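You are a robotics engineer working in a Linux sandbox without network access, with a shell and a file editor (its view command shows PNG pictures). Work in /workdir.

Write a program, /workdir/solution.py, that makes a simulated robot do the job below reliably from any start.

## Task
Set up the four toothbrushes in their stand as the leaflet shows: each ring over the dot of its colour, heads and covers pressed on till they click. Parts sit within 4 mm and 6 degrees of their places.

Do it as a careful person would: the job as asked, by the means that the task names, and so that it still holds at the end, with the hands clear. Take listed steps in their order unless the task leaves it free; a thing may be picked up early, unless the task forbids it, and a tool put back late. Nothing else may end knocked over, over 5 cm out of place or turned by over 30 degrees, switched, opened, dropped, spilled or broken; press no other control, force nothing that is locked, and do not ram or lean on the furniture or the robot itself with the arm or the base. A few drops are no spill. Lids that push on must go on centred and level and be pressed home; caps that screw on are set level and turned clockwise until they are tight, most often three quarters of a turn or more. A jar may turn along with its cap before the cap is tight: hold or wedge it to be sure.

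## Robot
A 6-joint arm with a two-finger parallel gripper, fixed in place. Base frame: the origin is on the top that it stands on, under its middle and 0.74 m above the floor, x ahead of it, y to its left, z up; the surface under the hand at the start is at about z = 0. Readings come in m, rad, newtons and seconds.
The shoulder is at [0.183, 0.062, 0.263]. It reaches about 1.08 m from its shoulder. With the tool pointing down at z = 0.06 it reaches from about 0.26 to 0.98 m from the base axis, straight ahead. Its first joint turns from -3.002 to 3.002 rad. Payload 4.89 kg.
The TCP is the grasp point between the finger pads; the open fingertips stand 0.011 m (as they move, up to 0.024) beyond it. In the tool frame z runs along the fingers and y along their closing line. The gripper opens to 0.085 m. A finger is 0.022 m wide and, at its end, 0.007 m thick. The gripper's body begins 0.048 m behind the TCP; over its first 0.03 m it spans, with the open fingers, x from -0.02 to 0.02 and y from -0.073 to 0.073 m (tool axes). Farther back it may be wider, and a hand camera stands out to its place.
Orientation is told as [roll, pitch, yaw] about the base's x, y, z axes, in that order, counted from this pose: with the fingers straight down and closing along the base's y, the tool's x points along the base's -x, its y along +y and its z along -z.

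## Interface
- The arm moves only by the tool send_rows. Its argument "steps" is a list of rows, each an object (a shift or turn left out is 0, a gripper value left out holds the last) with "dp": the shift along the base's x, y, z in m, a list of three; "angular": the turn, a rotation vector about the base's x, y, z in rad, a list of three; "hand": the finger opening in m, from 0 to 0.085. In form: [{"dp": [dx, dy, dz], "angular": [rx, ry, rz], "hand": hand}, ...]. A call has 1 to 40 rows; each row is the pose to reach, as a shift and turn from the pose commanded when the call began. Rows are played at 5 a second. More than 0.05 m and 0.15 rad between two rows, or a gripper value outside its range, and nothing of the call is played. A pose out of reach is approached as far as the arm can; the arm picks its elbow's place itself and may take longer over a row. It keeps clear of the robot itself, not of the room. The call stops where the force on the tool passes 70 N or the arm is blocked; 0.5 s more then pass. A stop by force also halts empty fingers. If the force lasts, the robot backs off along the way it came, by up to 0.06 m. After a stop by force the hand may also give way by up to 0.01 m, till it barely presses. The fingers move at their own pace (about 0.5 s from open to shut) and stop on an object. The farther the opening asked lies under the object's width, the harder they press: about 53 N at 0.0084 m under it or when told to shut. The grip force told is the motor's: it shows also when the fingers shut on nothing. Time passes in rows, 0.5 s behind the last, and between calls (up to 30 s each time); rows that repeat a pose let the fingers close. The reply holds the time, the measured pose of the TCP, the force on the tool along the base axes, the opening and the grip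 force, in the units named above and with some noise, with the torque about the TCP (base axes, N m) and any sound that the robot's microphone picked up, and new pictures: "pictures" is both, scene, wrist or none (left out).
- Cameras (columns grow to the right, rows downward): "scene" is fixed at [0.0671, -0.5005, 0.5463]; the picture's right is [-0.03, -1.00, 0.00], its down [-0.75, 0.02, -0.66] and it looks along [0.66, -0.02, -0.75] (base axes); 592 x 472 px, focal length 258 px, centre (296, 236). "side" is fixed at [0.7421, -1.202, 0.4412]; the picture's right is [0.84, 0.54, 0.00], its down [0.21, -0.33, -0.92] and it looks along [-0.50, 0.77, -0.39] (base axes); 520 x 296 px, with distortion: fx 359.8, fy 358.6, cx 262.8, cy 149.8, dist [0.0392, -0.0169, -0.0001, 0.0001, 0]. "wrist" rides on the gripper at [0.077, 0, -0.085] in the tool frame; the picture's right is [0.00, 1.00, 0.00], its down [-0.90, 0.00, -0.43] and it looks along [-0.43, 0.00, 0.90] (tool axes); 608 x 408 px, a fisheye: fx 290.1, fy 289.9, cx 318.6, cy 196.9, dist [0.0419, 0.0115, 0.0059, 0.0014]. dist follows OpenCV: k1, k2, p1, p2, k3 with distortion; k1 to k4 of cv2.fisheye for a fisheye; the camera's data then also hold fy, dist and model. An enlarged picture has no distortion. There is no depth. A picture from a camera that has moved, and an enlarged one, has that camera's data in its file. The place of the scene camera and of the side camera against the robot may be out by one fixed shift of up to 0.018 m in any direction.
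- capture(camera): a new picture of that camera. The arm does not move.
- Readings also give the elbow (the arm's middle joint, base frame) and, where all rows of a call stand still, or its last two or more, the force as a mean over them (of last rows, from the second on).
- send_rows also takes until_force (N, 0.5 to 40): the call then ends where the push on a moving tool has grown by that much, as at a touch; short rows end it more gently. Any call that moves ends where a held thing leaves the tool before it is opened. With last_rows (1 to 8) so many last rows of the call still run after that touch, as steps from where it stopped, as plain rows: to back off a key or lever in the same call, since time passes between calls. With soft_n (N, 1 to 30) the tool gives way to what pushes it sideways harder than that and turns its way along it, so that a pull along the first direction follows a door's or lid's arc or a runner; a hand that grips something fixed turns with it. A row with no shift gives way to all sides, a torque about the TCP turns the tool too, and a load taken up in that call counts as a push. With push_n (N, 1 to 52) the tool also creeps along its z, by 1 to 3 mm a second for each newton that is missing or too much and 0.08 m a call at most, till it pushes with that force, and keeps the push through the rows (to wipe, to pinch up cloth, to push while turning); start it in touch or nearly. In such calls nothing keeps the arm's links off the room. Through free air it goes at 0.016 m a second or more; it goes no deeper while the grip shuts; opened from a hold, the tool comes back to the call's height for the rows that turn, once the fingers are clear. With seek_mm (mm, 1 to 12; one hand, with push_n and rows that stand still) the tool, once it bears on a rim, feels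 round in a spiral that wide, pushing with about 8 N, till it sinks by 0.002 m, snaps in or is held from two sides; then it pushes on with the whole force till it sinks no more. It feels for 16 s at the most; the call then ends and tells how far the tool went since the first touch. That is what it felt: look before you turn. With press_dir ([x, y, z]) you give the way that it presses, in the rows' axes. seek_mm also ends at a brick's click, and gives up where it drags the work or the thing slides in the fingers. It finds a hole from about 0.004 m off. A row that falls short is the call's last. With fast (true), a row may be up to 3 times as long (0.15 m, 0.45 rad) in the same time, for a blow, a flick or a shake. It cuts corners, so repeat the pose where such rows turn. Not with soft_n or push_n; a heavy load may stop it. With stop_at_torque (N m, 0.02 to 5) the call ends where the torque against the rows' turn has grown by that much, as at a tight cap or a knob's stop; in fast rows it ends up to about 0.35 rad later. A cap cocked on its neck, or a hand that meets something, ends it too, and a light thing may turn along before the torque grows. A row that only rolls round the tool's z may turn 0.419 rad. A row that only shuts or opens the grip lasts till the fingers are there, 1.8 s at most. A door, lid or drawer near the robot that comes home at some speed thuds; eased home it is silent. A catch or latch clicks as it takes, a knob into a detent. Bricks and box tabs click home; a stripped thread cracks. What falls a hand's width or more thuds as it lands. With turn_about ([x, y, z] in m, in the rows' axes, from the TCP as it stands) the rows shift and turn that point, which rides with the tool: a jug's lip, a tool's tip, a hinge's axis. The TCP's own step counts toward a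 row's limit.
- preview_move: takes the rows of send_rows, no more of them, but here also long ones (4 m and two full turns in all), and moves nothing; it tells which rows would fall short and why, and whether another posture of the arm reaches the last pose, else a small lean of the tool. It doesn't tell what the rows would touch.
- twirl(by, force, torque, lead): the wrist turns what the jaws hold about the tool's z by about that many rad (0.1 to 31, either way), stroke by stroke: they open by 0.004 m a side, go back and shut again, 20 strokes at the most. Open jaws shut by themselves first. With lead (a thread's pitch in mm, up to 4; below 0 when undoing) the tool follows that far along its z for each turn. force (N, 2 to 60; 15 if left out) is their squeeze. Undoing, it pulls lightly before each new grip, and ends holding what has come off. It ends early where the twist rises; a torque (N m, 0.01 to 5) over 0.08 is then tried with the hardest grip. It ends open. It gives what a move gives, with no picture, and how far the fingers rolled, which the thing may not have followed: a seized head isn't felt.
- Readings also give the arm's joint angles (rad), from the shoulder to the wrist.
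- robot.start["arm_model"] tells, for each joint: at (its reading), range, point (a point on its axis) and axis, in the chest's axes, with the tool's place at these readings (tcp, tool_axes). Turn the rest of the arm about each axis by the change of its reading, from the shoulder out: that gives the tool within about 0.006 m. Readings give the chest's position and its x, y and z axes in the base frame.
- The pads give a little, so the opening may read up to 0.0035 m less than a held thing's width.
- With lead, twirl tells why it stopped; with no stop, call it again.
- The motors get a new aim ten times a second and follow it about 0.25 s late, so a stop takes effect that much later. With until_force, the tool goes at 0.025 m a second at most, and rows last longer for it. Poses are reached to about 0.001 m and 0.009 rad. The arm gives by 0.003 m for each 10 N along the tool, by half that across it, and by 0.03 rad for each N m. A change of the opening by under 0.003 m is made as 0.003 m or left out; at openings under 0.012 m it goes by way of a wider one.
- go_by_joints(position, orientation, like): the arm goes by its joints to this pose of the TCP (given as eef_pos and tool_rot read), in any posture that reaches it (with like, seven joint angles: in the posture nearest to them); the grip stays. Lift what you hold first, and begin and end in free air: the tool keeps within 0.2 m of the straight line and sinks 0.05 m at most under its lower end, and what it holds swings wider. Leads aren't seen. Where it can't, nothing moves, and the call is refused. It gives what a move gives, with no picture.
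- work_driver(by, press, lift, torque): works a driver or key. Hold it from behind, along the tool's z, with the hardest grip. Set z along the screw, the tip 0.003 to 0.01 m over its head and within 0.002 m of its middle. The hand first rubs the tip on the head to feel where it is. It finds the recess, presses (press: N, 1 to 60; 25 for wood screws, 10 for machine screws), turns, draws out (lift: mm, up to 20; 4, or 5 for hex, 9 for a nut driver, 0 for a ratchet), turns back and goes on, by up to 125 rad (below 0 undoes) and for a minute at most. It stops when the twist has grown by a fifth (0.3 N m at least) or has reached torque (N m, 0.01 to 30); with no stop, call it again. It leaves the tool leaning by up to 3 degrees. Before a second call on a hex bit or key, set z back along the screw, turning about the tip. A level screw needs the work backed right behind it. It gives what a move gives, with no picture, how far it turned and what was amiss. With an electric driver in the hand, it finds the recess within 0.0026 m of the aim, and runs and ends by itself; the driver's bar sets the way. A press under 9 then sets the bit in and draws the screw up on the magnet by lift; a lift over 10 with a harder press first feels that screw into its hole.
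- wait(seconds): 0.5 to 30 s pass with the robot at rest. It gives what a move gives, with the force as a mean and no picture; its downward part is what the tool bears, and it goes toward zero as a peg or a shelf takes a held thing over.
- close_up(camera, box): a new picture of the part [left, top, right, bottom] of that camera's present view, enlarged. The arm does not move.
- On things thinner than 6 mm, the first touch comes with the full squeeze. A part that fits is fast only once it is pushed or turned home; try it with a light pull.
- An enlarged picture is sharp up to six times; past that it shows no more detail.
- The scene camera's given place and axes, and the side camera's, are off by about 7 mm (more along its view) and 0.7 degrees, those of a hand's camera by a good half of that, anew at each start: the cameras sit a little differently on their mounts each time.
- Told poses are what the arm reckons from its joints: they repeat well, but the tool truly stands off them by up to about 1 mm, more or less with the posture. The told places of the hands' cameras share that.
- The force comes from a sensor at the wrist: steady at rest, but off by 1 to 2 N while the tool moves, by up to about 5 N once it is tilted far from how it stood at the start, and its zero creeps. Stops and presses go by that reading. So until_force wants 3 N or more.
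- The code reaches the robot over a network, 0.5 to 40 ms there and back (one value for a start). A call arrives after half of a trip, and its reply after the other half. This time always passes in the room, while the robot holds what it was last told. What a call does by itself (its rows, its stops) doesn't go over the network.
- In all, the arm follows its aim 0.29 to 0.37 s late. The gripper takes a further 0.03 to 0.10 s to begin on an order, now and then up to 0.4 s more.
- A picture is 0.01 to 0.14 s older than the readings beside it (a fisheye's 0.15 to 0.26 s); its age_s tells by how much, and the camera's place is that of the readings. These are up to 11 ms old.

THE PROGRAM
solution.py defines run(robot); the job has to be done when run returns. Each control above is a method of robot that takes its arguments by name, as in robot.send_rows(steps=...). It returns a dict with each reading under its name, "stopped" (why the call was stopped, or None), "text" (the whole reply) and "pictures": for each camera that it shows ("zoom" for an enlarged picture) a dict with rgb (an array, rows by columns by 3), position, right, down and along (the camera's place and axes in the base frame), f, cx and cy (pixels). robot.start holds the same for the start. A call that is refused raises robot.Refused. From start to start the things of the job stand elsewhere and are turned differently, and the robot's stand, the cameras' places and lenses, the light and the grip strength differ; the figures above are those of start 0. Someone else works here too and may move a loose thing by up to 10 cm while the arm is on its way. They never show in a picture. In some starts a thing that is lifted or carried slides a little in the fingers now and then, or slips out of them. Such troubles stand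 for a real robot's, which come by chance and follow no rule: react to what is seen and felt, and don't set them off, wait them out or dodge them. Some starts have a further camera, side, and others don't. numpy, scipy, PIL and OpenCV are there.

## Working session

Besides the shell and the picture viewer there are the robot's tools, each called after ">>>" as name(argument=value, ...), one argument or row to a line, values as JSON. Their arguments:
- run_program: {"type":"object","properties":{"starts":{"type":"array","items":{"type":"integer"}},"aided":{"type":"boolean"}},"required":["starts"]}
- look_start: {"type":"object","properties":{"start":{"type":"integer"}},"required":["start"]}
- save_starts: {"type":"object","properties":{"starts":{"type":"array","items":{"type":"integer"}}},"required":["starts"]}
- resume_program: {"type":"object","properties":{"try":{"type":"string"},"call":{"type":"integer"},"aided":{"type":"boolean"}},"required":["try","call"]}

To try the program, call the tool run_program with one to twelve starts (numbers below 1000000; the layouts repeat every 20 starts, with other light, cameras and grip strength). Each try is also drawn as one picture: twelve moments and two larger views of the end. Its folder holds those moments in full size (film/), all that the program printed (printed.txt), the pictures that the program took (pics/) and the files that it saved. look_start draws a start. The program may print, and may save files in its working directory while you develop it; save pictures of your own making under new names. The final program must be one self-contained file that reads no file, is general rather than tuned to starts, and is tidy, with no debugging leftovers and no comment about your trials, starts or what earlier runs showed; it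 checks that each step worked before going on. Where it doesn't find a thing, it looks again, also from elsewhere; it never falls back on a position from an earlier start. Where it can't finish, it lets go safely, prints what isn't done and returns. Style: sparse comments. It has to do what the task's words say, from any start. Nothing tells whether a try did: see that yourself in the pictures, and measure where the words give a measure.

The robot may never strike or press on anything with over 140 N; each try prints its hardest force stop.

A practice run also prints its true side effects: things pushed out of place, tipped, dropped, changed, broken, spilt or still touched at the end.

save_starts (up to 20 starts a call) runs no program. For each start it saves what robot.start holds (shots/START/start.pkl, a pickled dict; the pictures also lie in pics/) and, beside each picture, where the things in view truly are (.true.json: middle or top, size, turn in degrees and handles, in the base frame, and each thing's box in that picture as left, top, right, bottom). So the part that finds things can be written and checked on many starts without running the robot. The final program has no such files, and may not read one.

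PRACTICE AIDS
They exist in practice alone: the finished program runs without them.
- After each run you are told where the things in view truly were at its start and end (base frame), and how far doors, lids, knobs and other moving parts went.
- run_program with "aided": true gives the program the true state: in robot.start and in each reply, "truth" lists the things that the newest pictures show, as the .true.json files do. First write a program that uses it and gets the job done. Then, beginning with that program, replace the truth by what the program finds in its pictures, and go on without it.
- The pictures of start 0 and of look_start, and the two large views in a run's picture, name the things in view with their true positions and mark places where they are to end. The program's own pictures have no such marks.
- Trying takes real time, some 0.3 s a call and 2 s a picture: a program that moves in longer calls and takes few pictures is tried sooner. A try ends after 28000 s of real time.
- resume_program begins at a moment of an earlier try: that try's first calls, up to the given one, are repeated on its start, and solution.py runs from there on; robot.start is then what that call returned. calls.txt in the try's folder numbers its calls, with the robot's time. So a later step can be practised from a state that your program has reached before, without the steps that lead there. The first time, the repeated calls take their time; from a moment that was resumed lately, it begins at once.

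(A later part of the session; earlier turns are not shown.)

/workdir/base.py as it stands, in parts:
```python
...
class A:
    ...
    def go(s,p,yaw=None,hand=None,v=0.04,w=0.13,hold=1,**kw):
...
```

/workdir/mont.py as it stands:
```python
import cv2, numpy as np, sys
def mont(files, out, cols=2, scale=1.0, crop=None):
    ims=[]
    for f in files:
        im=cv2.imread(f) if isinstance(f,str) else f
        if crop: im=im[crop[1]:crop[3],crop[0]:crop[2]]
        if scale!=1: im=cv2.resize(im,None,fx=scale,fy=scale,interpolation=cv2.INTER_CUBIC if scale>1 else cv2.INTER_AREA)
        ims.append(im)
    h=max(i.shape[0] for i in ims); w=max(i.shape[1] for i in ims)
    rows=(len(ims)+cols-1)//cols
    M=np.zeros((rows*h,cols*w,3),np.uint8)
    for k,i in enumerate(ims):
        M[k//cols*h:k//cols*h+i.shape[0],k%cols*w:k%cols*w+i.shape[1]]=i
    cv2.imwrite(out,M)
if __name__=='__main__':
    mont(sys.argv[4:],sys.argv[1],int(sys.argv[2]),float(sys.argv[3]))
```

View /workdir/v/a.png

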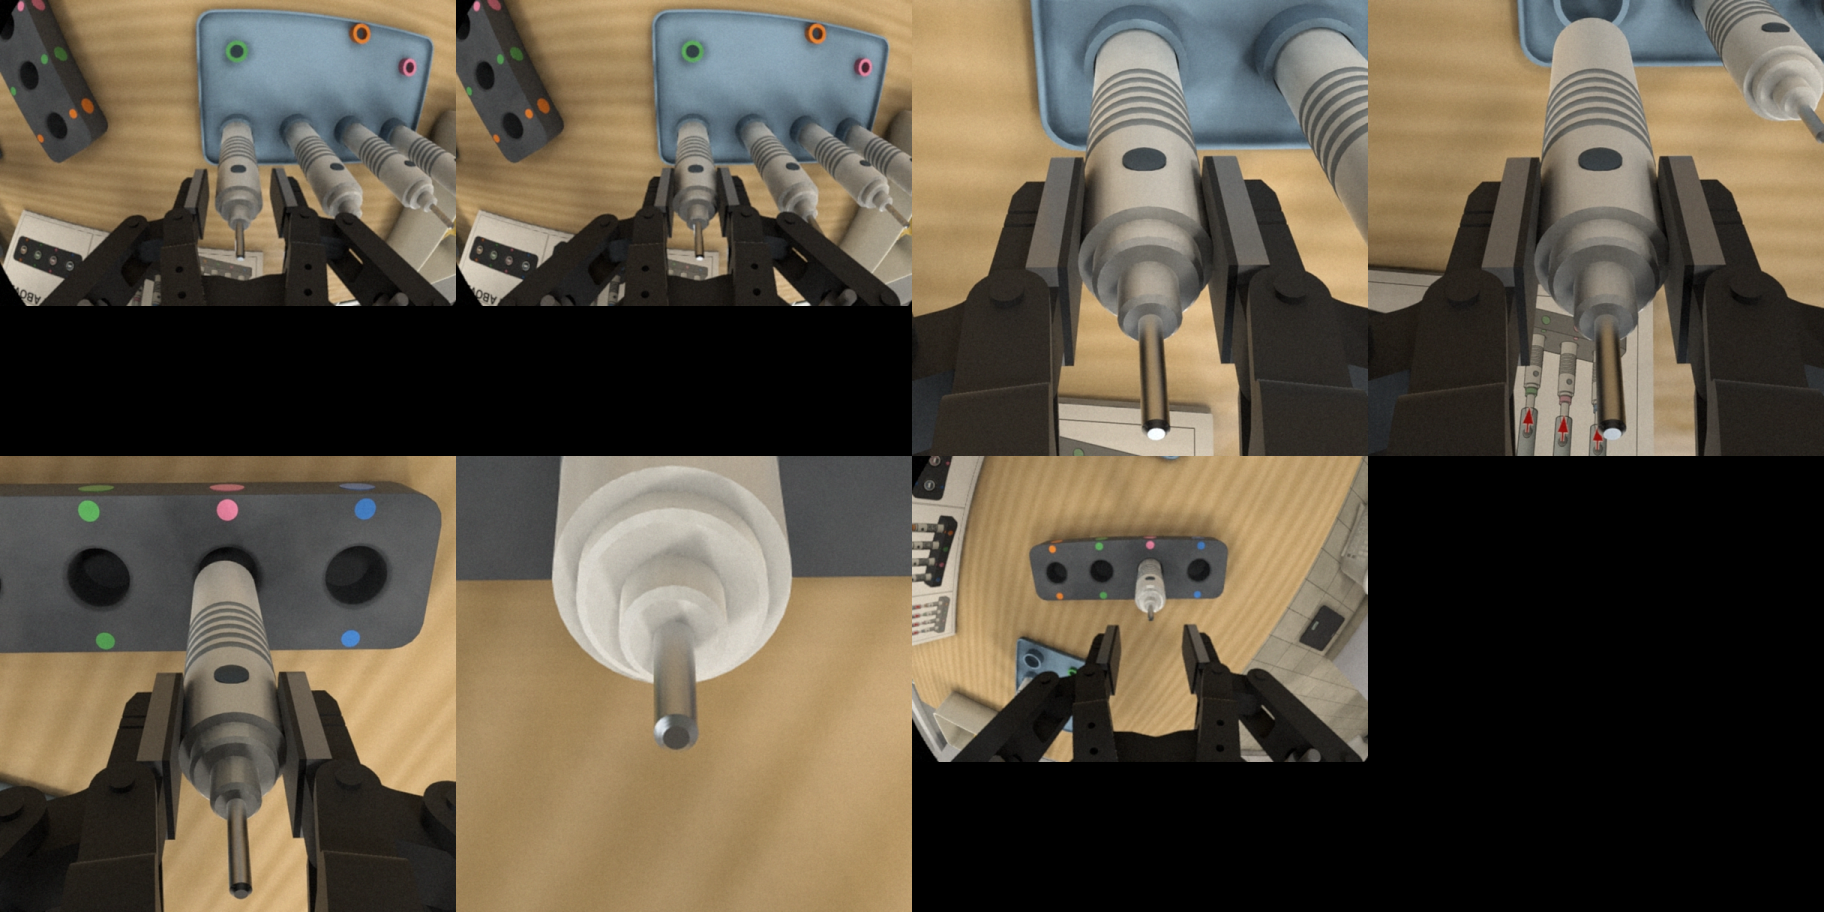

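>>> run_program(
  starts=[0],
  aided=true,
)

```text
start 0: the program ran to its end; ended at 145 s after 115 calls; force stops 0; side effects: none; picture: runs/006_start0/film.png
truly, at the start (base frame, m): toothbrush stand middle [0.351, -0.481, 0.018], turned -157.0 degrees; toothbrush handle middle [0.247, -0.88, 0.078], turned 90.0 degrees; blue marker ring middle [0.409, -0.815, 0.004], turned 111.0 degrees; toothbrush handle middle [0.247, -0.82, 0.078], turned 90.0 degrees; pink marker ring middle [0.323, -0.88, 0.008], turned 90.0 degrees; toothbrush handle middle [0.247, -0.76, 0.078], turned 90.0 degrees; green marker ring middle [0.323, -0.7, 0.008], turned 90.0 degrees; toothbrush handle middle [0.247, -0.7, 0.078], turned 90.0 degrees; orange marker ring middle [0.348, -0.815, 0.008], turned -17.0 degrees; sonic brush head middle [0.324, -0.3, 0.037], turned 90.0 degrees; travel cover middle [0.247, -0.3, 0.047], turned 90.0 degrees; sonic brush head middle [0.324, -0.24, 0.037], turned 90.0 degrees; travel cover middle [0.247, -0.24, 0.047], turned 90.0 degrees; sonic brush head middle [0.324, -0.18, 0.037], turned 90.0 degrees; travel cover middle [0.247, -0.18, 0.047], turned 90.0 degrees; sonic brush head middle [0.324, -0.12, 0.037], turned 90.0 degrees
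truly, at the end (base frame, m): toothbrush stand middle [0.351, -0.481, 0.018], turned -157.0 degrees; toothbrush handle middle [0.247, -0.88, 0.078], turned 90.0 degrees; blue marker ring middle [0.409, -0.815, 0.004], turned 111.0 degrees; toothbrush handle middle [0.247, -0.82, 0.078], turned 90.0 degrees; pink marker ring middle [0.323, -0.88, 0.008], turned 90.0 degrees; toothbrush handle middle [0.247, -0.76, 0.078], turned 90.0 degrees; green marker ring middle [0.379, -0.469, 0.13], turned -158.0 degrees; toothbrush handle middle [0.378, -0.47, 0.082], turned -158.0 degrees; orange marker ring middle [0.348, -0.815, 0.008], turned -17.0 degrees; sonic brush head middle [0.414, -0.621, 0.007], turned 168.0 degrees; travel cover middle [0.378, -0.47, 0.163], turned -157.0 degrees; sonic brush head middle [0.324, -0.24, 0.037], turned 90.0 degrees; travel cover middle [0.247, -0.24, 0.047], turned 90.0 degrees; sonic brush head middle [0.324, -0.18, 0.037], turned 90.0 degrees; travel cover middle [0.247, -0.18, 0.047], turned 90.0 degrees; sonic brush head middle [0.324, -0.12, 0.037], turned 90.0 degrees
.211, 0.332, 0.0, 1.883, 2.22, 1.573, -0.03]
elbow: [0.1149, -0.127, 0.6649]
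joints allow a turn about the tool's z of: [2.967, -2.967]
chest position: [-0.0001, 0.0001, 0.263]
chest axes: [[1.0, 0.0, 0.0003], [0.0, 1.0, -0.0004], [-0.0003, 0.0004, 1.0]]
 t 97.0 z 0.1888 e [-0.6  0.3  0.5] [ 1  3 -2] F [-0.1, 0.0, 0.9] w 0.0132 52.4  
[]
fine 3 [ 0.5 -0.6  0.2] t 107.5 z 0.1298 e [-0.7  1.1 -0.2] [-2  2 -1] F [-0.4, -0.2, 0.3] w 0.04 0.1  
cover t 110.5 z 0.0751 e [-0.7  0.5  0.1] [-2  2 -1] F [0.2, 0.0, 0.6] w 0.04 0.1  
grip t 112.6 z 0.0753 e [-0.7  0.5  0.3] [-2  2 -1] F [-0.1, 0.2, 1.0] w 0.0253 31.5  {'mean force': [0.02, 0.03, 0.61]}
fine 3 [-0.6  0.4  0.3] t 124.9 z 0.2797 e [-0.1  0.4 -0.3] [-1  3  1] F [-0.3, -0.4, 0.0] w 0.0253 31.8  
cover on t 129.5 z 0.1926 e [0. 0. 0.] [-1  3  1] F [-0.5, 0.5, 1.6] w 0.0253 32.0 stopped in row 21: the force on the tool changed by as much as was asked; the commanded pose now lies on the row's line, as far along as the tool got {'stopped in row 21': "the force on the tool changed by as much as was asked; the commanded pose now lies on the row's line, as far along as the tool got"}
press t 130.6 z 0.1925 e [0.  0.  0.9] [-1  3  1] F [-0.7, 0.5, 2.8] w 0.0253 31.6  
press t 131.6 z 0.1925 e [ 0.  -0.1  1.9] [-1  3  1] F [-0.8, 1.0, 5.3] w 0.0253 31.6  
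press t 132.6 z 0.1924 e [-0.2 -0.3  2.8] [-1  2  1] F [0.0, 1.4, 7.3] w 0.0253 31.5  
press t 133.6 z 0.1927 e [-0.3 -0.4  4.1] [-1  2  1] F [-0.4, 1.5, 9.6] w 0.0253 31.5  
press t 134.6 z 0.1926 e [-0.8  0.1  5. ] [-2  1  1] F [-0.3, 0.9, 11.5] w 0.0253 30.9  
press t 135.6 z 0.1926 e [-0.4 -0.5  6. ] [-1  2  1] F [0.0, 1.5, 14.4] w 0.0253 31.6  
press t 136.6 z 0.1925 e [-0.7 -0.2  6.9] [-4  1  1] F [-0.1, 1.3, 16.2] w 0.0253 31.8  
press t 137.6 z 0.1924 e [-0.2 -0.3  7.8] [-4  2  1] F [-0.4, 1.9, 18.1] w 0.0253 31.4  
press t 138.6 z 0.1912 e [-0.5 -0.1  7.6] [0 0 1] F [-0.1, 2.3, 19.1] w 0.0253 31.7  {'heard': 'snap'}
press t 139.6 z 0.1912 e [-0.3 -0.2  8.6] [2 1 1] F [-0.2, 2.6, 21.4] w 0.0253 31.7  
press t 140.6 z 0.1914 e [-0.2 -0.6  9.8] [4 0 1] F [0.2, 3.6, 23.6] w 0.0253 31.9  
press t 141.6 z 0.1914 e [-0.2 -0.4 10.8] [ 3 -1  1] F [-0.3, 3.2, 25.9] w 0.0253 32.0  
 t 142.7 z 0.1915 e [-0.5  0.6  0.1] [ 1 -3  1] F [1.1, 0.7, 1.4] w 0.0253 31.5  
[([0.351, -0.481, 0.018], -157.0, 0, [0.0, 0.036]), ([0.379, -0.469, 0.13], -158.0, 0, [0.126, 0.135]), ([0.378, -0.47, 0.082], -158.0, 0, [0.008, 0.155]), ([0.378, -0.47, 0.163], -157.0, 0, [0.12, 0.207])]
```

```bash
cd /workdir; sed 's/; the commanded.*//; s/{.mean force.*//' runs/006_start0/printed.txt | head -26 | cut -c1-170; P=runs/006_start0/pics; python3 mont.py v/a.png 5 0.6 $(ls $P/*.png | tail -n +4 | head -20)
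```

```text
fine 3 [-0.1  0.3 -0.4] t 34.0 z 0.0604 e [ 0.6 -0.7  0.4] [ 2  4 -2] F [0.3, -0.1, -0.3] w 0.0295 0.1  
floor t 36.3 z 0.0284 e [0. 0. 0.] [ 2  4 -2] F [-0.7, 0.4, 1.1] w 0.0295 0.0 stopped in row 8: the force on the tool changed by as much as was asked
grip t 38.9 z 0.0306 e [0.1 0.  0.2] [ 2  4 -2] F [-0.4, 0.0, -0.4] w 0.0185 17.2  
 t 40.7 z 0.2203 e [-0.1  0.1  0.3] [ 2  4 -2] F [0.2, 0.0, -0.4] w 0.0185 16.5  
fine 3 [ 0.3  0.4 -0.1] t 49.8 z 0.1851 e [-0.4 -0.5  0.1] [ 0 -1 -1] F [-0.4, 0.4, 0.0] w 0.0185 17.4  
ring t 52.1 z 0.1518 e [0. 0. 0.] [ 0 -1 -1] F [0.4, 0.3, 0.7] w 0.0185 16.3 stopped in row 9: the force on the tool changed by as much as was asked
[([0.379, -0.47, 0.13], -158.0, 0, [0.126, 0.135])]
fine 3 [-0.1 -0.7  0. ] t 64.8 z 0.11 e [0.1 0.8 0. ] [-2  0  2] F [-0.1, 0.1, 0.0] w 0.0255 0.1  
head t 68.5 z 0.0378 e [ 0.1  0.7 -0.2] [-2  0  2] F [0.3, -0.5, 0.7] w 0.0255 0.0  
grip t 70.0 z 0.0379 e [ 0.1  0.7 -0.1] [-2  0  2] F [-0.3, -0.1, 0.8] w 0.0132 52.6  
fine 3 [-0.9  0.5  0. ] t 82.5 z 0.196 e [0.6 0.2 0. ] [1 3 0] F [-0.5, -0.1, 0.4] w 0.0132 52.7  
head on t 83.9 z 0.1886 e [0. 0. 0.] [1 3 0] F [-0.1, 0.0, 1.4] w 0.0132 52.7 stopped in row 4: the force on the tool changed by as much as was asked
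press t 84.9 z 0.1887 e [-1.  -0.5  1.1] [-1  2  0] F [-0.2, -0.1, 2.9] w 0.0132 52.5  
press t 85.9 z 0.1887 e [-0.5 -0.4  2.1] [-1  2  0] F [0.1, 0.4, 4.7] w 0.0132 52.8  
press t 86.9 z 0.1886 e [-0.1  0.   3. ] [-3  1 -2] F [0.4, 0.1, 6.9] w 0.0132 52.2  
press t 87.9 z 0.1885 e [-0.2 -0.4  3.9] [-3  1  0] F [-0.3, 0.2, 9.0] w 0.0132 52.6  
press t 89.0 z 0.1885 e [-0.1 -0.3  4.9] [-3  1 -2] F [-0.1, 0.8, 11.5] w 0.0132 53.1  
press t 90.0 z 0.1885 e [ 0.  -0.6  5.9] [-4  0 -2] F [-0.8, 1.0, 13.4] w 0.0132 52.2  
press t 91.0 z 0.1885 e [-0.3 -0.7  6.9] [-4  0  0] F [-0.4, 1.1, 15.8] w 0.0132 52.8  
press t 92.0 z 0.1884 e [ 0.4 -1.   7.8] [-4  0  0] F [-0.5, 1.3, 18.1] w 0.0132 52.8  
press t 93.0 z 0.1884 e [ 0.  -1.   8.8] [-4  0  0] F [-0.3, 1.3, 20.8] w 0.0132 52.9  
press t 94.0 z 0.1884 e [-0.1 -0.8  9.8] [-5  0  0] F [0.1, 1.0, 22.4] w 0.0132 52.3  
press t 95.0 z 0.1884 e [ 0.  -1.1 10.8] [-5  0  0] F [0.0, 1.1, 25.0] w 0.0132 52.2  
press t 96.0 z 0.1883 e [ 0.  -1.1 11.7] [-7 -1 -1] F [-0.1, 1.0, 27.1] w 0.0132 52.8  
time_s: 96.0
eef_pos: [0.3796, -0.4705, 0.1883]
```

View /workdir/v/a.png

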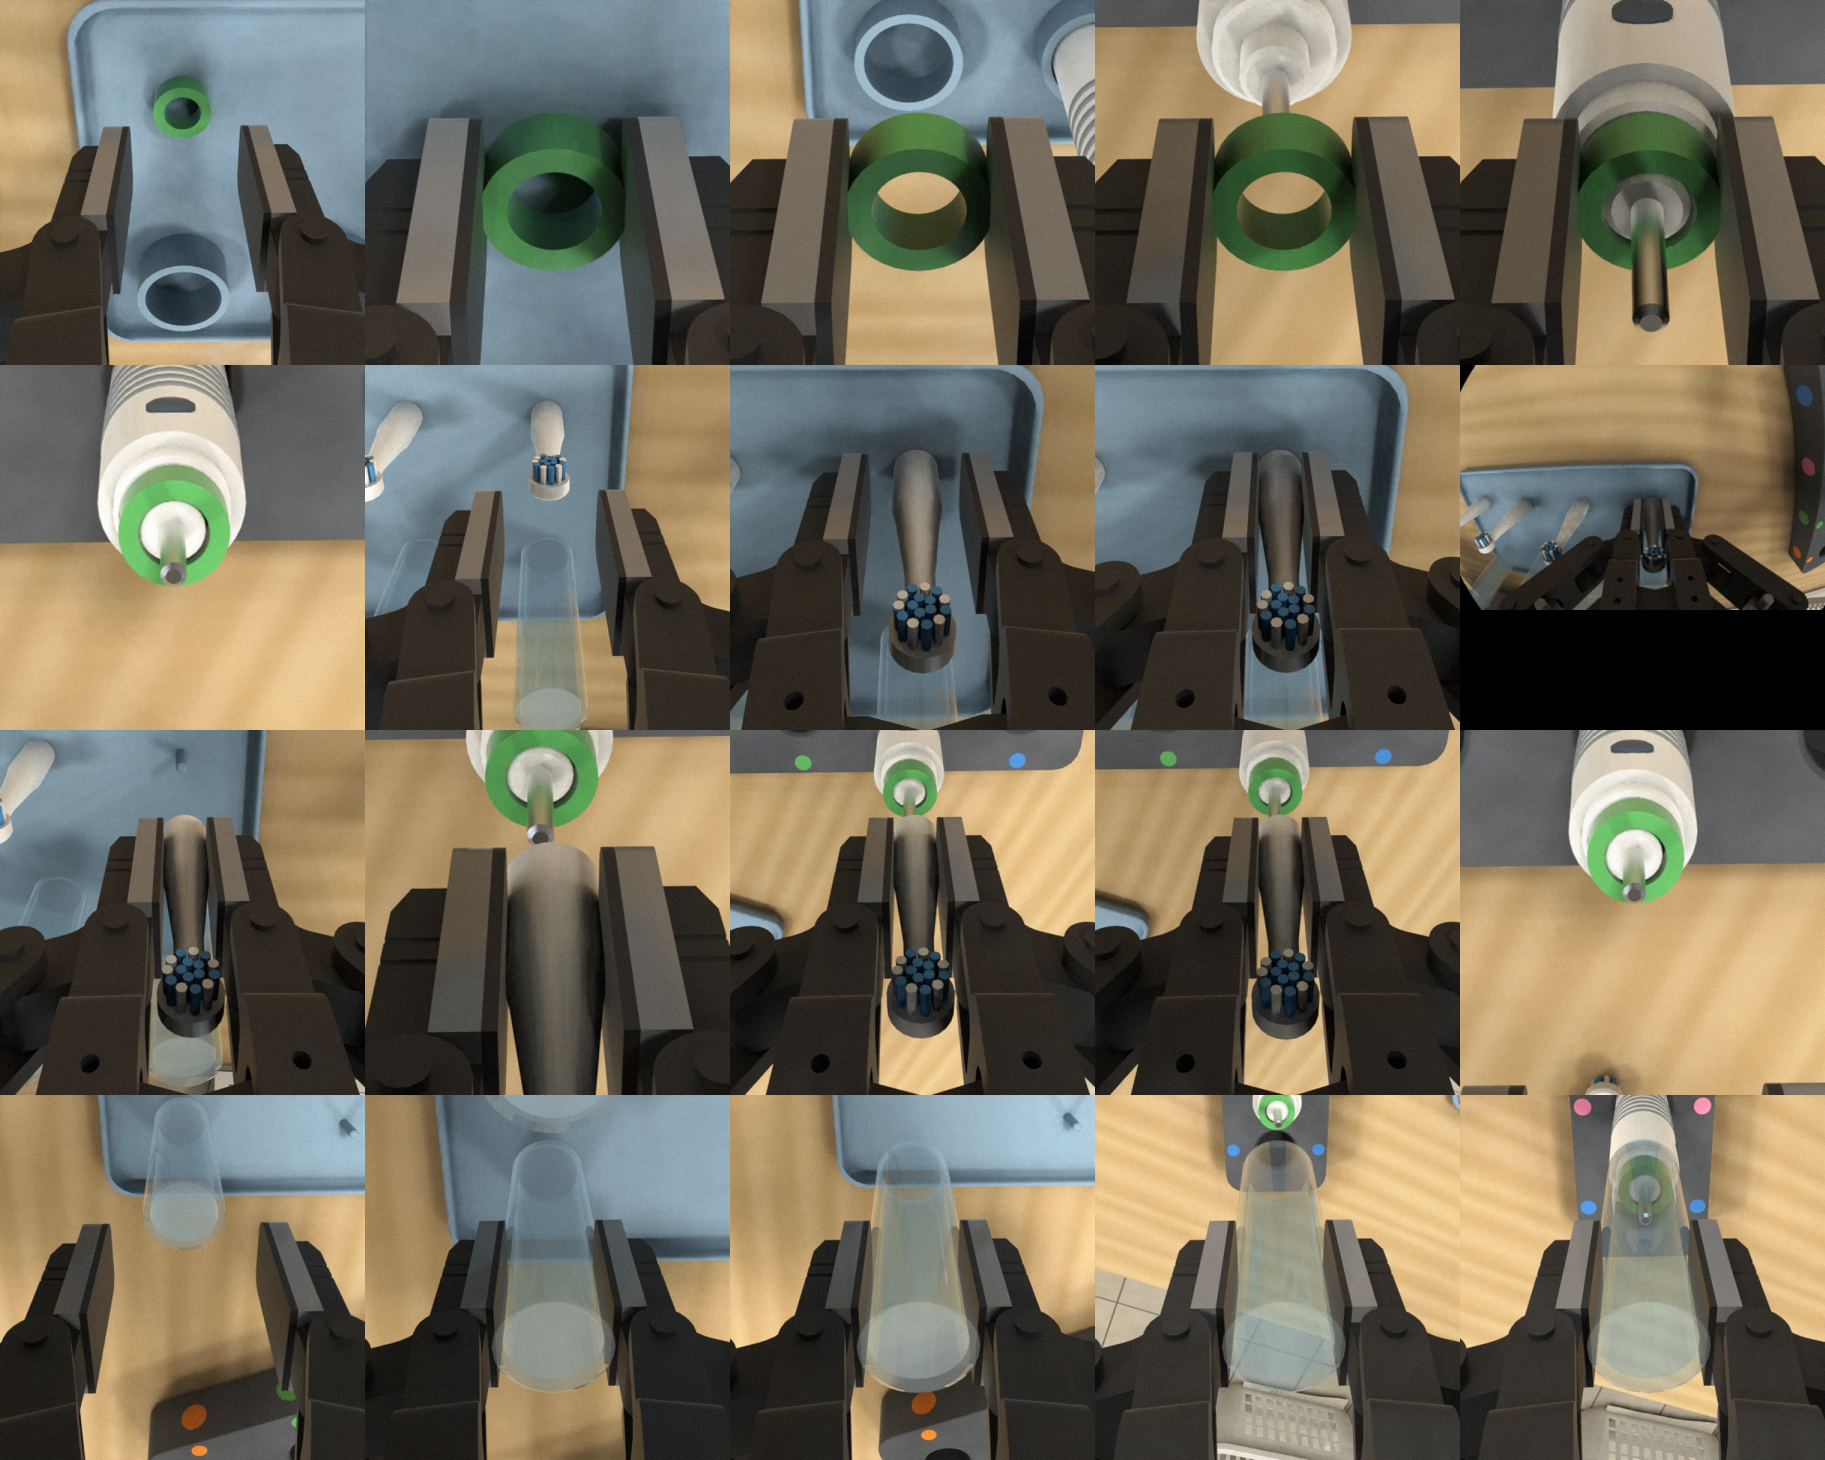

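```bash
cd /workdir; cat base.py - > solution.py <<'E'
def run(robot):
    a=A(robot); T=[]
    P=np.array([0.38,-0.47,0.2])
    def rec(tag): T.append((tag,a.pc.copy(),a.p.copy(),Rot.from_matrix(a.R@a.Rc.T).as_rotvec(),a.last['joint angles']))
    a.go(P+[0,0,0.03],-1.2); a.go(P); rec('0')
    rad=np.array([np.cos(-1.2),np.sin(-1.2),0]); tan=np.array([-rad[1],rad[0],0])
    for name,d in (('rad',rad),('tan',tan),('z',np.array([0,0,1.]))):
        for k in list(range(1,13))+list(range(11,-13,-1))+list(range(-11,1)):
            a.go(P+d*k*0.0002,hold=0); rec(name)
    rng=np.random.default_rng(0)
    for i in range(24):
        Q=P+np.r_[rng.uniform(-0.001,0.001,2),0]
        a.go(Q+tan*0.004+[0,0,0.012]); a.go(Q+[0,0,0.006],v=0.005); rec('a'); a.go(Q,v=0.005); rec('b')
    pickle.dump(T,open('T.pkl','wb'))
E
```

```text
(no output)
```

>>> run_program(
  starts=[0],
  aided=true,
)

```text
start 0: the program ran to its end; ended at 202 s after 218 calls; force stops 0; side effects: none; picture: runs/007_start0/film.png
truly, at the start (base frame, m): toothbrush stand middle [0.351, -0.481, 0.018], turned -157.0 degrees; toothbrush handle middle [0.247, -0.88, 0.078], turned 90.0 degrees; blue marker ring middle [0.409, -0.815, 0.004], turned 111.0 degrees; toothbrush handle middle [0.247, -0.82, 0.078], turned 90.0 degrees; pink marker ring middle [0.323, -0.88, 0.008], turned 90.0 degrees; toothbrush handle middle [0.247, -0.76, 0.078], turned 90.0 degrees; green marker ring middle [0.323, -0.7, 0.008], turned 90.0 degrees; toothbrush handle middle [0.247, -0.7, 0.078], turned 90.0 degrees; orange marker ring middle [0.348, -0.815, 0.008], turned -17.0 degrees; sonic brush head middle [0.324, -0.3, 0.037], turned 90.0 degrees; travel cover middle [0.247,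 -0.3, 0.047], turned 90.0 degrees; sonic brush head middle [0.324, -0.24, 0.037], turned 90.0 degrees; travel cover middle [0.247, -0.24, 0.047], turned 90.0 degrees; sonic brush head middle [0.324, -0.18, 0.037], turned 90.0 degrees; travel cover middle [0.247, -0.18, 0.047], turned 90.0 degrees; sonic brush head middle [0.324, -0.12, 0.037], turned 90.0 degrees
truly, at the end (base frame, m): toothbrush stand middle [0.351, -0.481, 0.018], turned -157.0 degrees; toothbrush handle middle [0.247, -0.88, 0.078], turned 90.0 degrees; blue marker ring middle [0.409, -0.815, 0.004], turned 111.0 degrees; toothbrush handle middle [0.247, -0.82, 0.078], turned 90.0 degrees; pink marker ring middle [0.323, -0.88, 0.008], turned 90.0 degrees; toothbrush handle middle [0.247, -0.76, 0.078], turned 90.0 degrees; green marker ring middle [0.323, -0.7, 0.008], turned 90.0 degrees; toothbrush handle middle [0.247, -0.7, 0.078], turned 90.0 degrees; orange marker ring middle [0.348, -0.815, 0.008], turned -17.0 degrees; sonic brush head middle [0.324, -0.3, 0.037], turned 90.0 degrees; travel cover middle [0.247, -0.3, 0.047], turned 90.0 degrees; sonic brush head middle [0.324, -0.24, 0.037], turned 90.0 degrees; travel cover middle [0.247, -0.24, 0.047], turned 90.0 degrees; sonic brush head middle [0.324, -0.18, 0.037], turned 90.0 degrees; travel cover middle [0.247, -0.18, 0.047], turned 90.0 degrees; sonic brush head middle [0.324, -0.12, 0.037], turned 90.0 degrees
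```

```bash
cd /workdir; python3 -c "import matplotlib; print(matplotlib.__version__)"; python3 - <<'E'
import pickle,numpy as np
T=pickle.load(open('runs/007_start0/T.pkl','rb'))
P=np.array([0.38,-0.47,0.2]);rad=np.array([np.cos(-1.2),np.sin(-1.2),0]); tan=np.array([-rad[1],rad[0],0]);B=np.array([rad,tan,[0,0,1]])
np.set_printoptions(precision=1,suppress=True,linewidth=250)
for k,n in enumerate(('rad','tan','z')):
    c=np.array([B@(t[1]-P) for t in T if t[0]==n])*1000; m=np.array([B@(t[2]-P) for t in T if t[0]==n])*1000
    f=lambda a:' '.join('%d'%round(x*10) for x in a)
    print(n,'cmd ',f(c[:,k])); print('  r',f(m[:,0])); print('  t',f(m[:,1])); print('  z',f(m[:,2]))
for n in 'ab':
    e=np.array([B@(t[2]-t[1]) for t in T if t[0]==n])*1000
    print(n,'r',f(e[:,0]),'\n  t',f(e[:,1]),'\n  z',f(e[:,2]))
    r=np.array([B@t[3] for t in T if t[0]==n])*1000; print(r.mean(0),r.std(0))
E
```

```text
rad cmd  2 4 6 8 10 12 14 16 18 20 22 24 22 20 18 16 14 12 10 8 6 4 2 0 -2 -4 -6 -8 -10 -12 -14 -16 -18 -20 -22 -24 -22 -20 -18 -16 -14 -12 -10 -8 -6 -4 -2 0
  r 3 3 3 14 14 14 14 14 24 25 25 25 25 25 25 25 14 14 14 13 13 2 3 3 3 3 -10 -9 -10 -9 -10 -19 -18 -18 -19 -32 -20 -21 -21 -21 -21 -10 -10 -11 -10 -10 5 5
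  t 5 5 5 0 0 0 0 0 6 5 5 5 5 5 5 5 -1 -1 -1 -1 -1 2 1 1 1 1 0 0 0 -1 0 1 1 1 1 -5 -10 -10 1 1 1 -5 -5 -4 -5 -5 0 -1
  z 2 1 1 5 5 5 5 5 2 2 2 2 2 2 2 2 4 4 4 4 4 2 2 2 2 2 0 0 0 0 0 1 2 2 2 0 3 3 0 0 0 1 0 0 0 0 1 0
tan cmd  2 4 6 8 10 12 14 16 18 20 22 24 22 20 18 16 14 12 10 8 6 4 2 0 -2 -4 -6 -8 -10 -12 -14 -16 -18 -20 -22 -24 -22 -20 -18 -16 -14 -12 -10 -8 -6 -4 -2 0
  r 5 5 5 5 -2 -2 -2 -2 -2 3 3 3 3 3 3 0 0 0 0 0 -5 -5 6 5 6 1 1 1 1 1 1 7 7 7 7 7 7 7 7 7 7 1 0 0 1 0 1 4
  t 0 0 0 0 15 15 15 15 15 25 24 25 25 25 25 14 15 15 15 15 5 5 3 4 3 -7 -7 -7 -7 -7 -7 -19 -19 -19 -19 -19 -19 -19 -19 -19 -19 -9 -8 -8 -8 -8 -8 2
  z 0 0 0 0 0 0 0 0 0 -2 -3 -2 -2 -2 -2 -2 -2 -2 -2 -2 -1 -1 0 0 0 -1 -1 -1 -1 -1 -1 0 0 0 0 0 0 0 0 0 0 -4 -3 -3 -3 -3 -3 -2
z cmd  2 4 6 8 10 12 14 16 18 20 22 24 22 20 18 16 14 12 10 8 6 4 2 0 -2 -4 -6 -8 -10 -12 -14 -16 -18 -20 -22 -24 -22 -20 -18 -16 -14 -12 -10 -8 -6 -4 -2 0
  r 4 5 5 5 5 4 4 4 4 4 5 5 5 5 6 6 6 6 6 4 4 4 4 4 4 7 6 6 7 6 6 6 6 6 6 8 8 5 5 5 5 5 6 6 6 6 6 4
  t 2 1 1 1 1 2 2 2 2 2 1 1 1 1 1 1 1 1 1 0 1 1 1 1 1 2 2 2 2 2 3 3 3 3 3 2 2 -1 0 0 0 0 1 2 1 1 1 -1
  z 9 9 9 9 9 15 15 15 15 15 26 25 25 25 16 16 16 16 16 8 8 8 8 8 8 -4 -4 -4 -4 -4 -15 -15 -15 -15 -15 -24 -23 -14 -14 -14 -14 -14 -7 -7 -7 -7 -7 5
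a r -1 2 7 -3 5 3 -1 -6 4 2 0 -7 -7 -2 -1 1 -4 -7 -11 -5 -10 -9 -7 -2 
  t -1 -3 0 7 3 7 -1 2 8 7 2 3 5 7 10 7 8 11 2 12 9 8 14 13 
  z 1 6 4 3 -2 2 -1 6 -1 -1 3 -2 -3 -2 -1 -2 0 -1 -1 1 4 7 0 -1
[-2.  4.  3.] [0. 0. 0.]
b r 0 1 1 -2 5 0 1 -6 3 2 -3 -7 -5 -5 -1 1 -3 -5 -7 -8 -8 -8 -8 -6 
  t -2 -1 4 5 6 0 -2 4 5 10 3 3 6 6 9 6 10 11 13 4 10 10 13 4 
  z 1 4 4 1 -2 0 1 3 1 2 1 7 7 -3 -4 0 -3 7 4 -1 2 3 -2 1
[-4.  4.  3.] [0. 0. 0.]Traceback (most recent call last):
  File "<string>", line 1, in <module>
    import matplotlib; print(matplotlib.__version__)
    ^^^^^^^^^^^^^^^^^
ModuleNotFoundError: No module named 'matplotlib'
```

```bash
cd /workdir; python3 - <<'E'
import pickle,numpy as np
T=pickle.load(open('runs/007_start0/T.pkl','rb'))
P=np.array([0.38,-0.47,0.2])
np.set_printoptions(precision=1,suppress=True,linewidth=250)
J=np.array([t[4] for t in T])
for j in (0,1,3,4,5,6):
    print(j,sorted(set(np.round(J[:,j]*1000).astype(int).tolist())))
last=None
for t in T[:100]:
    if last is None or np.linalg.norm(t[2]-last)>0.00025:
        print(t[0],(t[1]-P)*1000,(t[2]-t[1])*1000,t[3]*1000,np.round((np.array(t[4])-J[0])*1000).astype(int)[[0,1,3,4,5,6]])
    last=t[2]
E
```

```text
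0 [-1213, -1211, -1210, -1208, -1206]
1 [305, 307, 309, 311, 312, 314, 316, 318, 319, 321]
3 [1852, 1854, 1855, 1857, 1859, 1861, 1862, 1864, 1866, 1868, 1869, 1871, 1873]
4 [2159, 2161, 2162, 2169, 2171, 2173, 2175, 2176, 2178, 2180, 2183]
5 [1573, 1574]
6 [-17, -16, -14, -12, -10, -9]
0 [0. 0. 0.] [ 0.6 -0.2  0.1] [2.3 5.2 3. ] [0 0 0 0 0 0]
rad [ 0.3 -0.7  0. ] [ 0.2 -0.6  0.5] [2.3 5.2 3. ] [ 0  1 -1  0  0 -2]
rad [ 0.7 -1.7  0. ] [ 0.7 -0.3  0.2] [2.3 5.2 3. ] [ 0  3 -7 -2  0  0]
rad [ 0.5 -1.3  0. ] [-0.1  0.   0.4] [3.  3.3 3. ] [ 0  1 -1  0 -1 -2]
rad [ 0.1 -0.4  0. ] [0.1 0.3 0.2] [2.3 5.2 3. ] [0 0 0 1 0 0]
rad [-0.2  0.6  0. ] [-0.2  0.3  0. ] [3.  3.3 3. ] [ 0 -4  4  1  0 -2]
rad [-0.6  1.5  0. ] [-0.   0.3  0.1] [2.3 5.2 3. ] [ 0 -6  7  3  0  0]
rad [-0.9  2.2  0. ] [-0.7  0.6  0. ] [3.  3.3 3. ] [-1 -9 11  5 -1 -2]
rad [-0.8  2.1  0. ] [-0.9 -0.6  0.3] [2.3 5.2 3. ] [-1 -6  9  3  0 -2]
rad [-0.7  1.7  0. ] [-0.   0.3  0. ] [2.3 5.2 3. ] [ 0 -6  7  3  0  0]
rad [-0.4  1.1  0. ] [-0.4 -0.3  0.1] [2.3 5.2 3. ] [ 0 -4  4  1  0 -2]
rad [-0.1  0.2  0. ] [ 0.3 -0.7  0.1] [2.3 5.2 3. ] [0 0 0 1 0 0]
tan [0.9 0.4 0. ] [0.4 0.3 0. ] [2.3 5.2 3. ] [2 0 2 1 0 2]
tan [1.9 0.7 0. ] [ 0.5 -0.1 -0.2] [2.3 5.2 3. ] [4 0 0 1 0 3]
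tan [1.5 0.6 0. ] [-0.2 -0.1 -0.2] [3.  3.3 3. ] [ 2  0  2  1 -1  2]
tan [0.6 0.2 0. ] [-0.3  0.4 -0.1] [3.  3.3 3. ] [ 0 -2  4  3 -1  0]
tan [0.2 0.1 0. ] [ 0.3 -0.5  0. ] [2.3 5.2 3. ] [0 0 0 1 0 0]
tan [-0.4 -0.1  0. ] [-0.2 -0.2 -0.1] [3.  3.3 3. ] [-1 -2  2  3 -1 -2]
tan [-1.5 -0.6  0. ] [-0.  -0.7  0. ] [3.  3.3 3. ] [-3  0  2  1 -1 -5]
tan [-1.1 -0.4  0. ] [ 0.3  0.  -0.4] [2.3 5.2 3. ] [-1 -2  2  3  0 -2]
tan [0. 0. 0.] [ 0.3 -0.3 -0.2] [2.3 5.2 3. ] [0 0 0 1 0 0]
z [0.  0.  0.2] [ 0.3 -0.3  0.7] [2.3 5.2 3. ] [ 0 -2  0  0  0  0]
```

```bash
cd /workdir; cat > aided.py <<'E'
import numpy as np, pickle
from scipy.spatial.transform import Rotation as Rot
R0=np.diag([-1.,1.,-1.]); D=np.radians
def rz(a): return Rot.from_rotvec([0,0,a]).as_matrix()
def wrap(a): return (a+np.pi)%(2*np.pi)-np.pi
KNOWN={'stopped','text','time_s','eef_pos','tool_rot','contact_force','ft_torque','gripper_width','grasp_force','joint angles','elbow',"joints allow a turn about the tool's z of",'chest position','chest axes','truth','pictures','mean force','arm_model'}
class A:
    def __init__(s,robot):
        s.r=robot; s.T=[]; s.tag=''; s.upd(robot.start); s.pc=s.p.copy(); s.Rc=s.R.copy(); s.yaw=0.
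    def upd(s,r):
        s.last=r; s.p=np.array(r['eef_pos']); s.R=Rot.from_euler('xyz',r['tool_rot']).as_matrix()@R0
        s.T.append((s.tag,{k:v for k,v in r.items() if k not in('pictures','text')}))
        return r
    def go(s,p,yaw=None,hand=None,v=0.04,w=0.13,hold=1,load=False,**kw):
        yaw=s.yaw if yaw is None else yaw
        d=np.array(p)-s.pc; dy=yaw-s.yaw
        e=Rot.from_matrix(rz(s.yaw)@R0@s.Rc.T).as_rotvec()
        n=int(max(1,np.ceil(np.linalg.norm(d)/v),np.ceil(abs(dy)/w)))
        if n>38:
            s.go(s.pc+d/2,s.yaw+dy/2,hand,v,w,hold,**kw); return s.go(p,yaw,hand,v,w,hold,**kw)
        rows=[dict(dp=list(d*k/n),angular=list((Rot.from_rotvec([0,0,dy*k/n])*Rot.from_rotvec(e)).as_rotvec())) for k in list(range(1,n+1))+[n]*hold]
        if hand is not None:
            for r in rows: r['hand']=hand
        r=s.upd(s.r.send_rows(steps=rows,**kw)); s.yaw=yaw
        s.pc=np.array(p,float); s.Rc=rz(yaw)@R0
        if r['stopped']: s.pc=s.p.copy()
        elif not load:
            s.pc+=0.3*(s.p-s.pc); s.Rc=Rot.from_rotvec(0.3*Rot.from_matrix(s.R@s.Rc.T).as_rotvec()).as_matrix()@s.Rc
        return r
    def hand(s,h,n=2): return s.upd(s.r.send_rows(steps=[dict(hand=h)]*n))
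    def things(s,n): return [t for t in s.last['truth'] if n in t['name']]
def run(robot):
    a=A(robot)
    try: job(a)
    finally: pickle.dump(a.T,open('T.pkl','wb'))
def job(a):
    a.go([*a.p[:2],0.34]); a.go([0.4,-0.5,0.33])
    def stand():
        t=a.things('stand')[0]; return np.array(t['centre'][:2]),D(t['yaw'])
    def hole(k):
        S,sy=stand(); return S+(k-1.5)*0.059*np.array([np.cos(sy),np.sin(sy)])
    def fit(y): return (y+D(75)+np.pi)%(2*np.pi)-np.pi-D(75)
    def free(n):
        S,sy=stand()
        return [t for t in a.things(n) if t['tilt']<10 and t['foot_top_z'][0]<0.006]
    for kind,zg,op,sq,zs,zh,car in (('handle',0.114,0.038,0.019,0.004,0.045,0.27),('ring',0.0262,0.028,0.013,0.122,0.16,0.22),('head',0.034,0.024,0.0,0.131,0.158,0.23),('cover',0.081,0.04,0.018,0.116,0.205,0.3)):
        for k in range(4):
            name=kind if kind!='ring' else ('blue','pink','green','orange')[k]
            a.tag=f'{kind}{k} approach'
            c=free(name)
            if not c: print('none',name); continue
            t=c[0]
            for i in range(3):
                P=np.array(t['centre']); ty=D(t['yaw']) if kind!='ring' else D(90)
                opts=[ty+o for o in ((D(90),D(-90)) if kind!='cover' else (0,np.pi))]
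                dy=stand()[1]-ty
                y0=min(opts,key=lambda y:max(abs(fit(y)+D(75)),abs(fit(y+dy)+D(75)))); y1=fit(y0+dy); y0=fit(y0)
                a.go([*P[:2],max(car-0.04,0.22)],y0,hand=op)
                a.go([*P[:2],zg+(0.08 if kind!='ring' else 0.05)])
                t=min(free(name),key=lambda t:np.linalg.norm(t['centre']-P))
                if np.linalg.norm(t['centre']-P)<0.002: break
                a.go([*P[:2],max(car-0.04,0.22)])
            z0=t['foot_top_z'][0]
            a.tag=f'{kind}{k} descend'
            r=a.go([*P[:2],zg+z0],v=0.005,until_force=5)
            if r['stopped']: a.go(a.p+[0,0,0.001])
            a.tag=f'{kind}{k} grip'; a.hand(sq); off=a.p[2]-z0
            a.tag=f'{kind}{k} lift'; a.go([*P[:2],a.p[2]+0.03],v=0.015); a.go([*P[:2],car])
            a.tag=f'{kind}{k} carry'; a.go([*hole(k),car],y1)
            a.tag=f'{kind}{k} hover'; a.go([*hole(k),zh+off])
            a.tag=f'{kind}{k} insert'
            r=a.go([*hole(k),zs+off-0.006],v=0.005,until_force=5)
            miss=a.p[2]-off-zs-0.004
            out=f'{kind}{k} w {a.last["gripper_width"]} miss {miss*1000:.1f}'
            if miss>0.004 and r['stopped']:
                a.tag=f'{kind}{k} seek'
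                r=a.upd(a.r.send_rows(steps=[{}]*3,push_n=10,seek_mm=4)); miss=a.p[2]-off-zs-0.004
                out+=f' seek -> {miss*1000:.1f} {r["stopped"]} '+str({k:v for k,v in r.items() if k not in KNOWN})
                a.pc=a.p-[0,0,r['contact_force'][2]/2300]
            if kind in('head','cover') and miss<0.004:
                a.tag=f'{kind}{k} press'
                for i in range(16):
                    r=a.go(a.pc-[0,0,0.0015],load=True)
                    if r.get('heard') or r['contact_force'][2]>45: break
                out+=f' press {r.get("heard")} F {r["contact_force"][2]} at {(a.p[2]-off-zs-0.004)*1000:.1f}'
                a.go([*a.pc[:2],a.p[2]])
            print(out)
            a.tag=f'{kind}{k} release'; a.hand(op); a.go([*a.pc[:2],max(a.p[2]+0.06,0.24)],v=0.03)
E
cp aided.py solution.py
```

```text
(no output)
```

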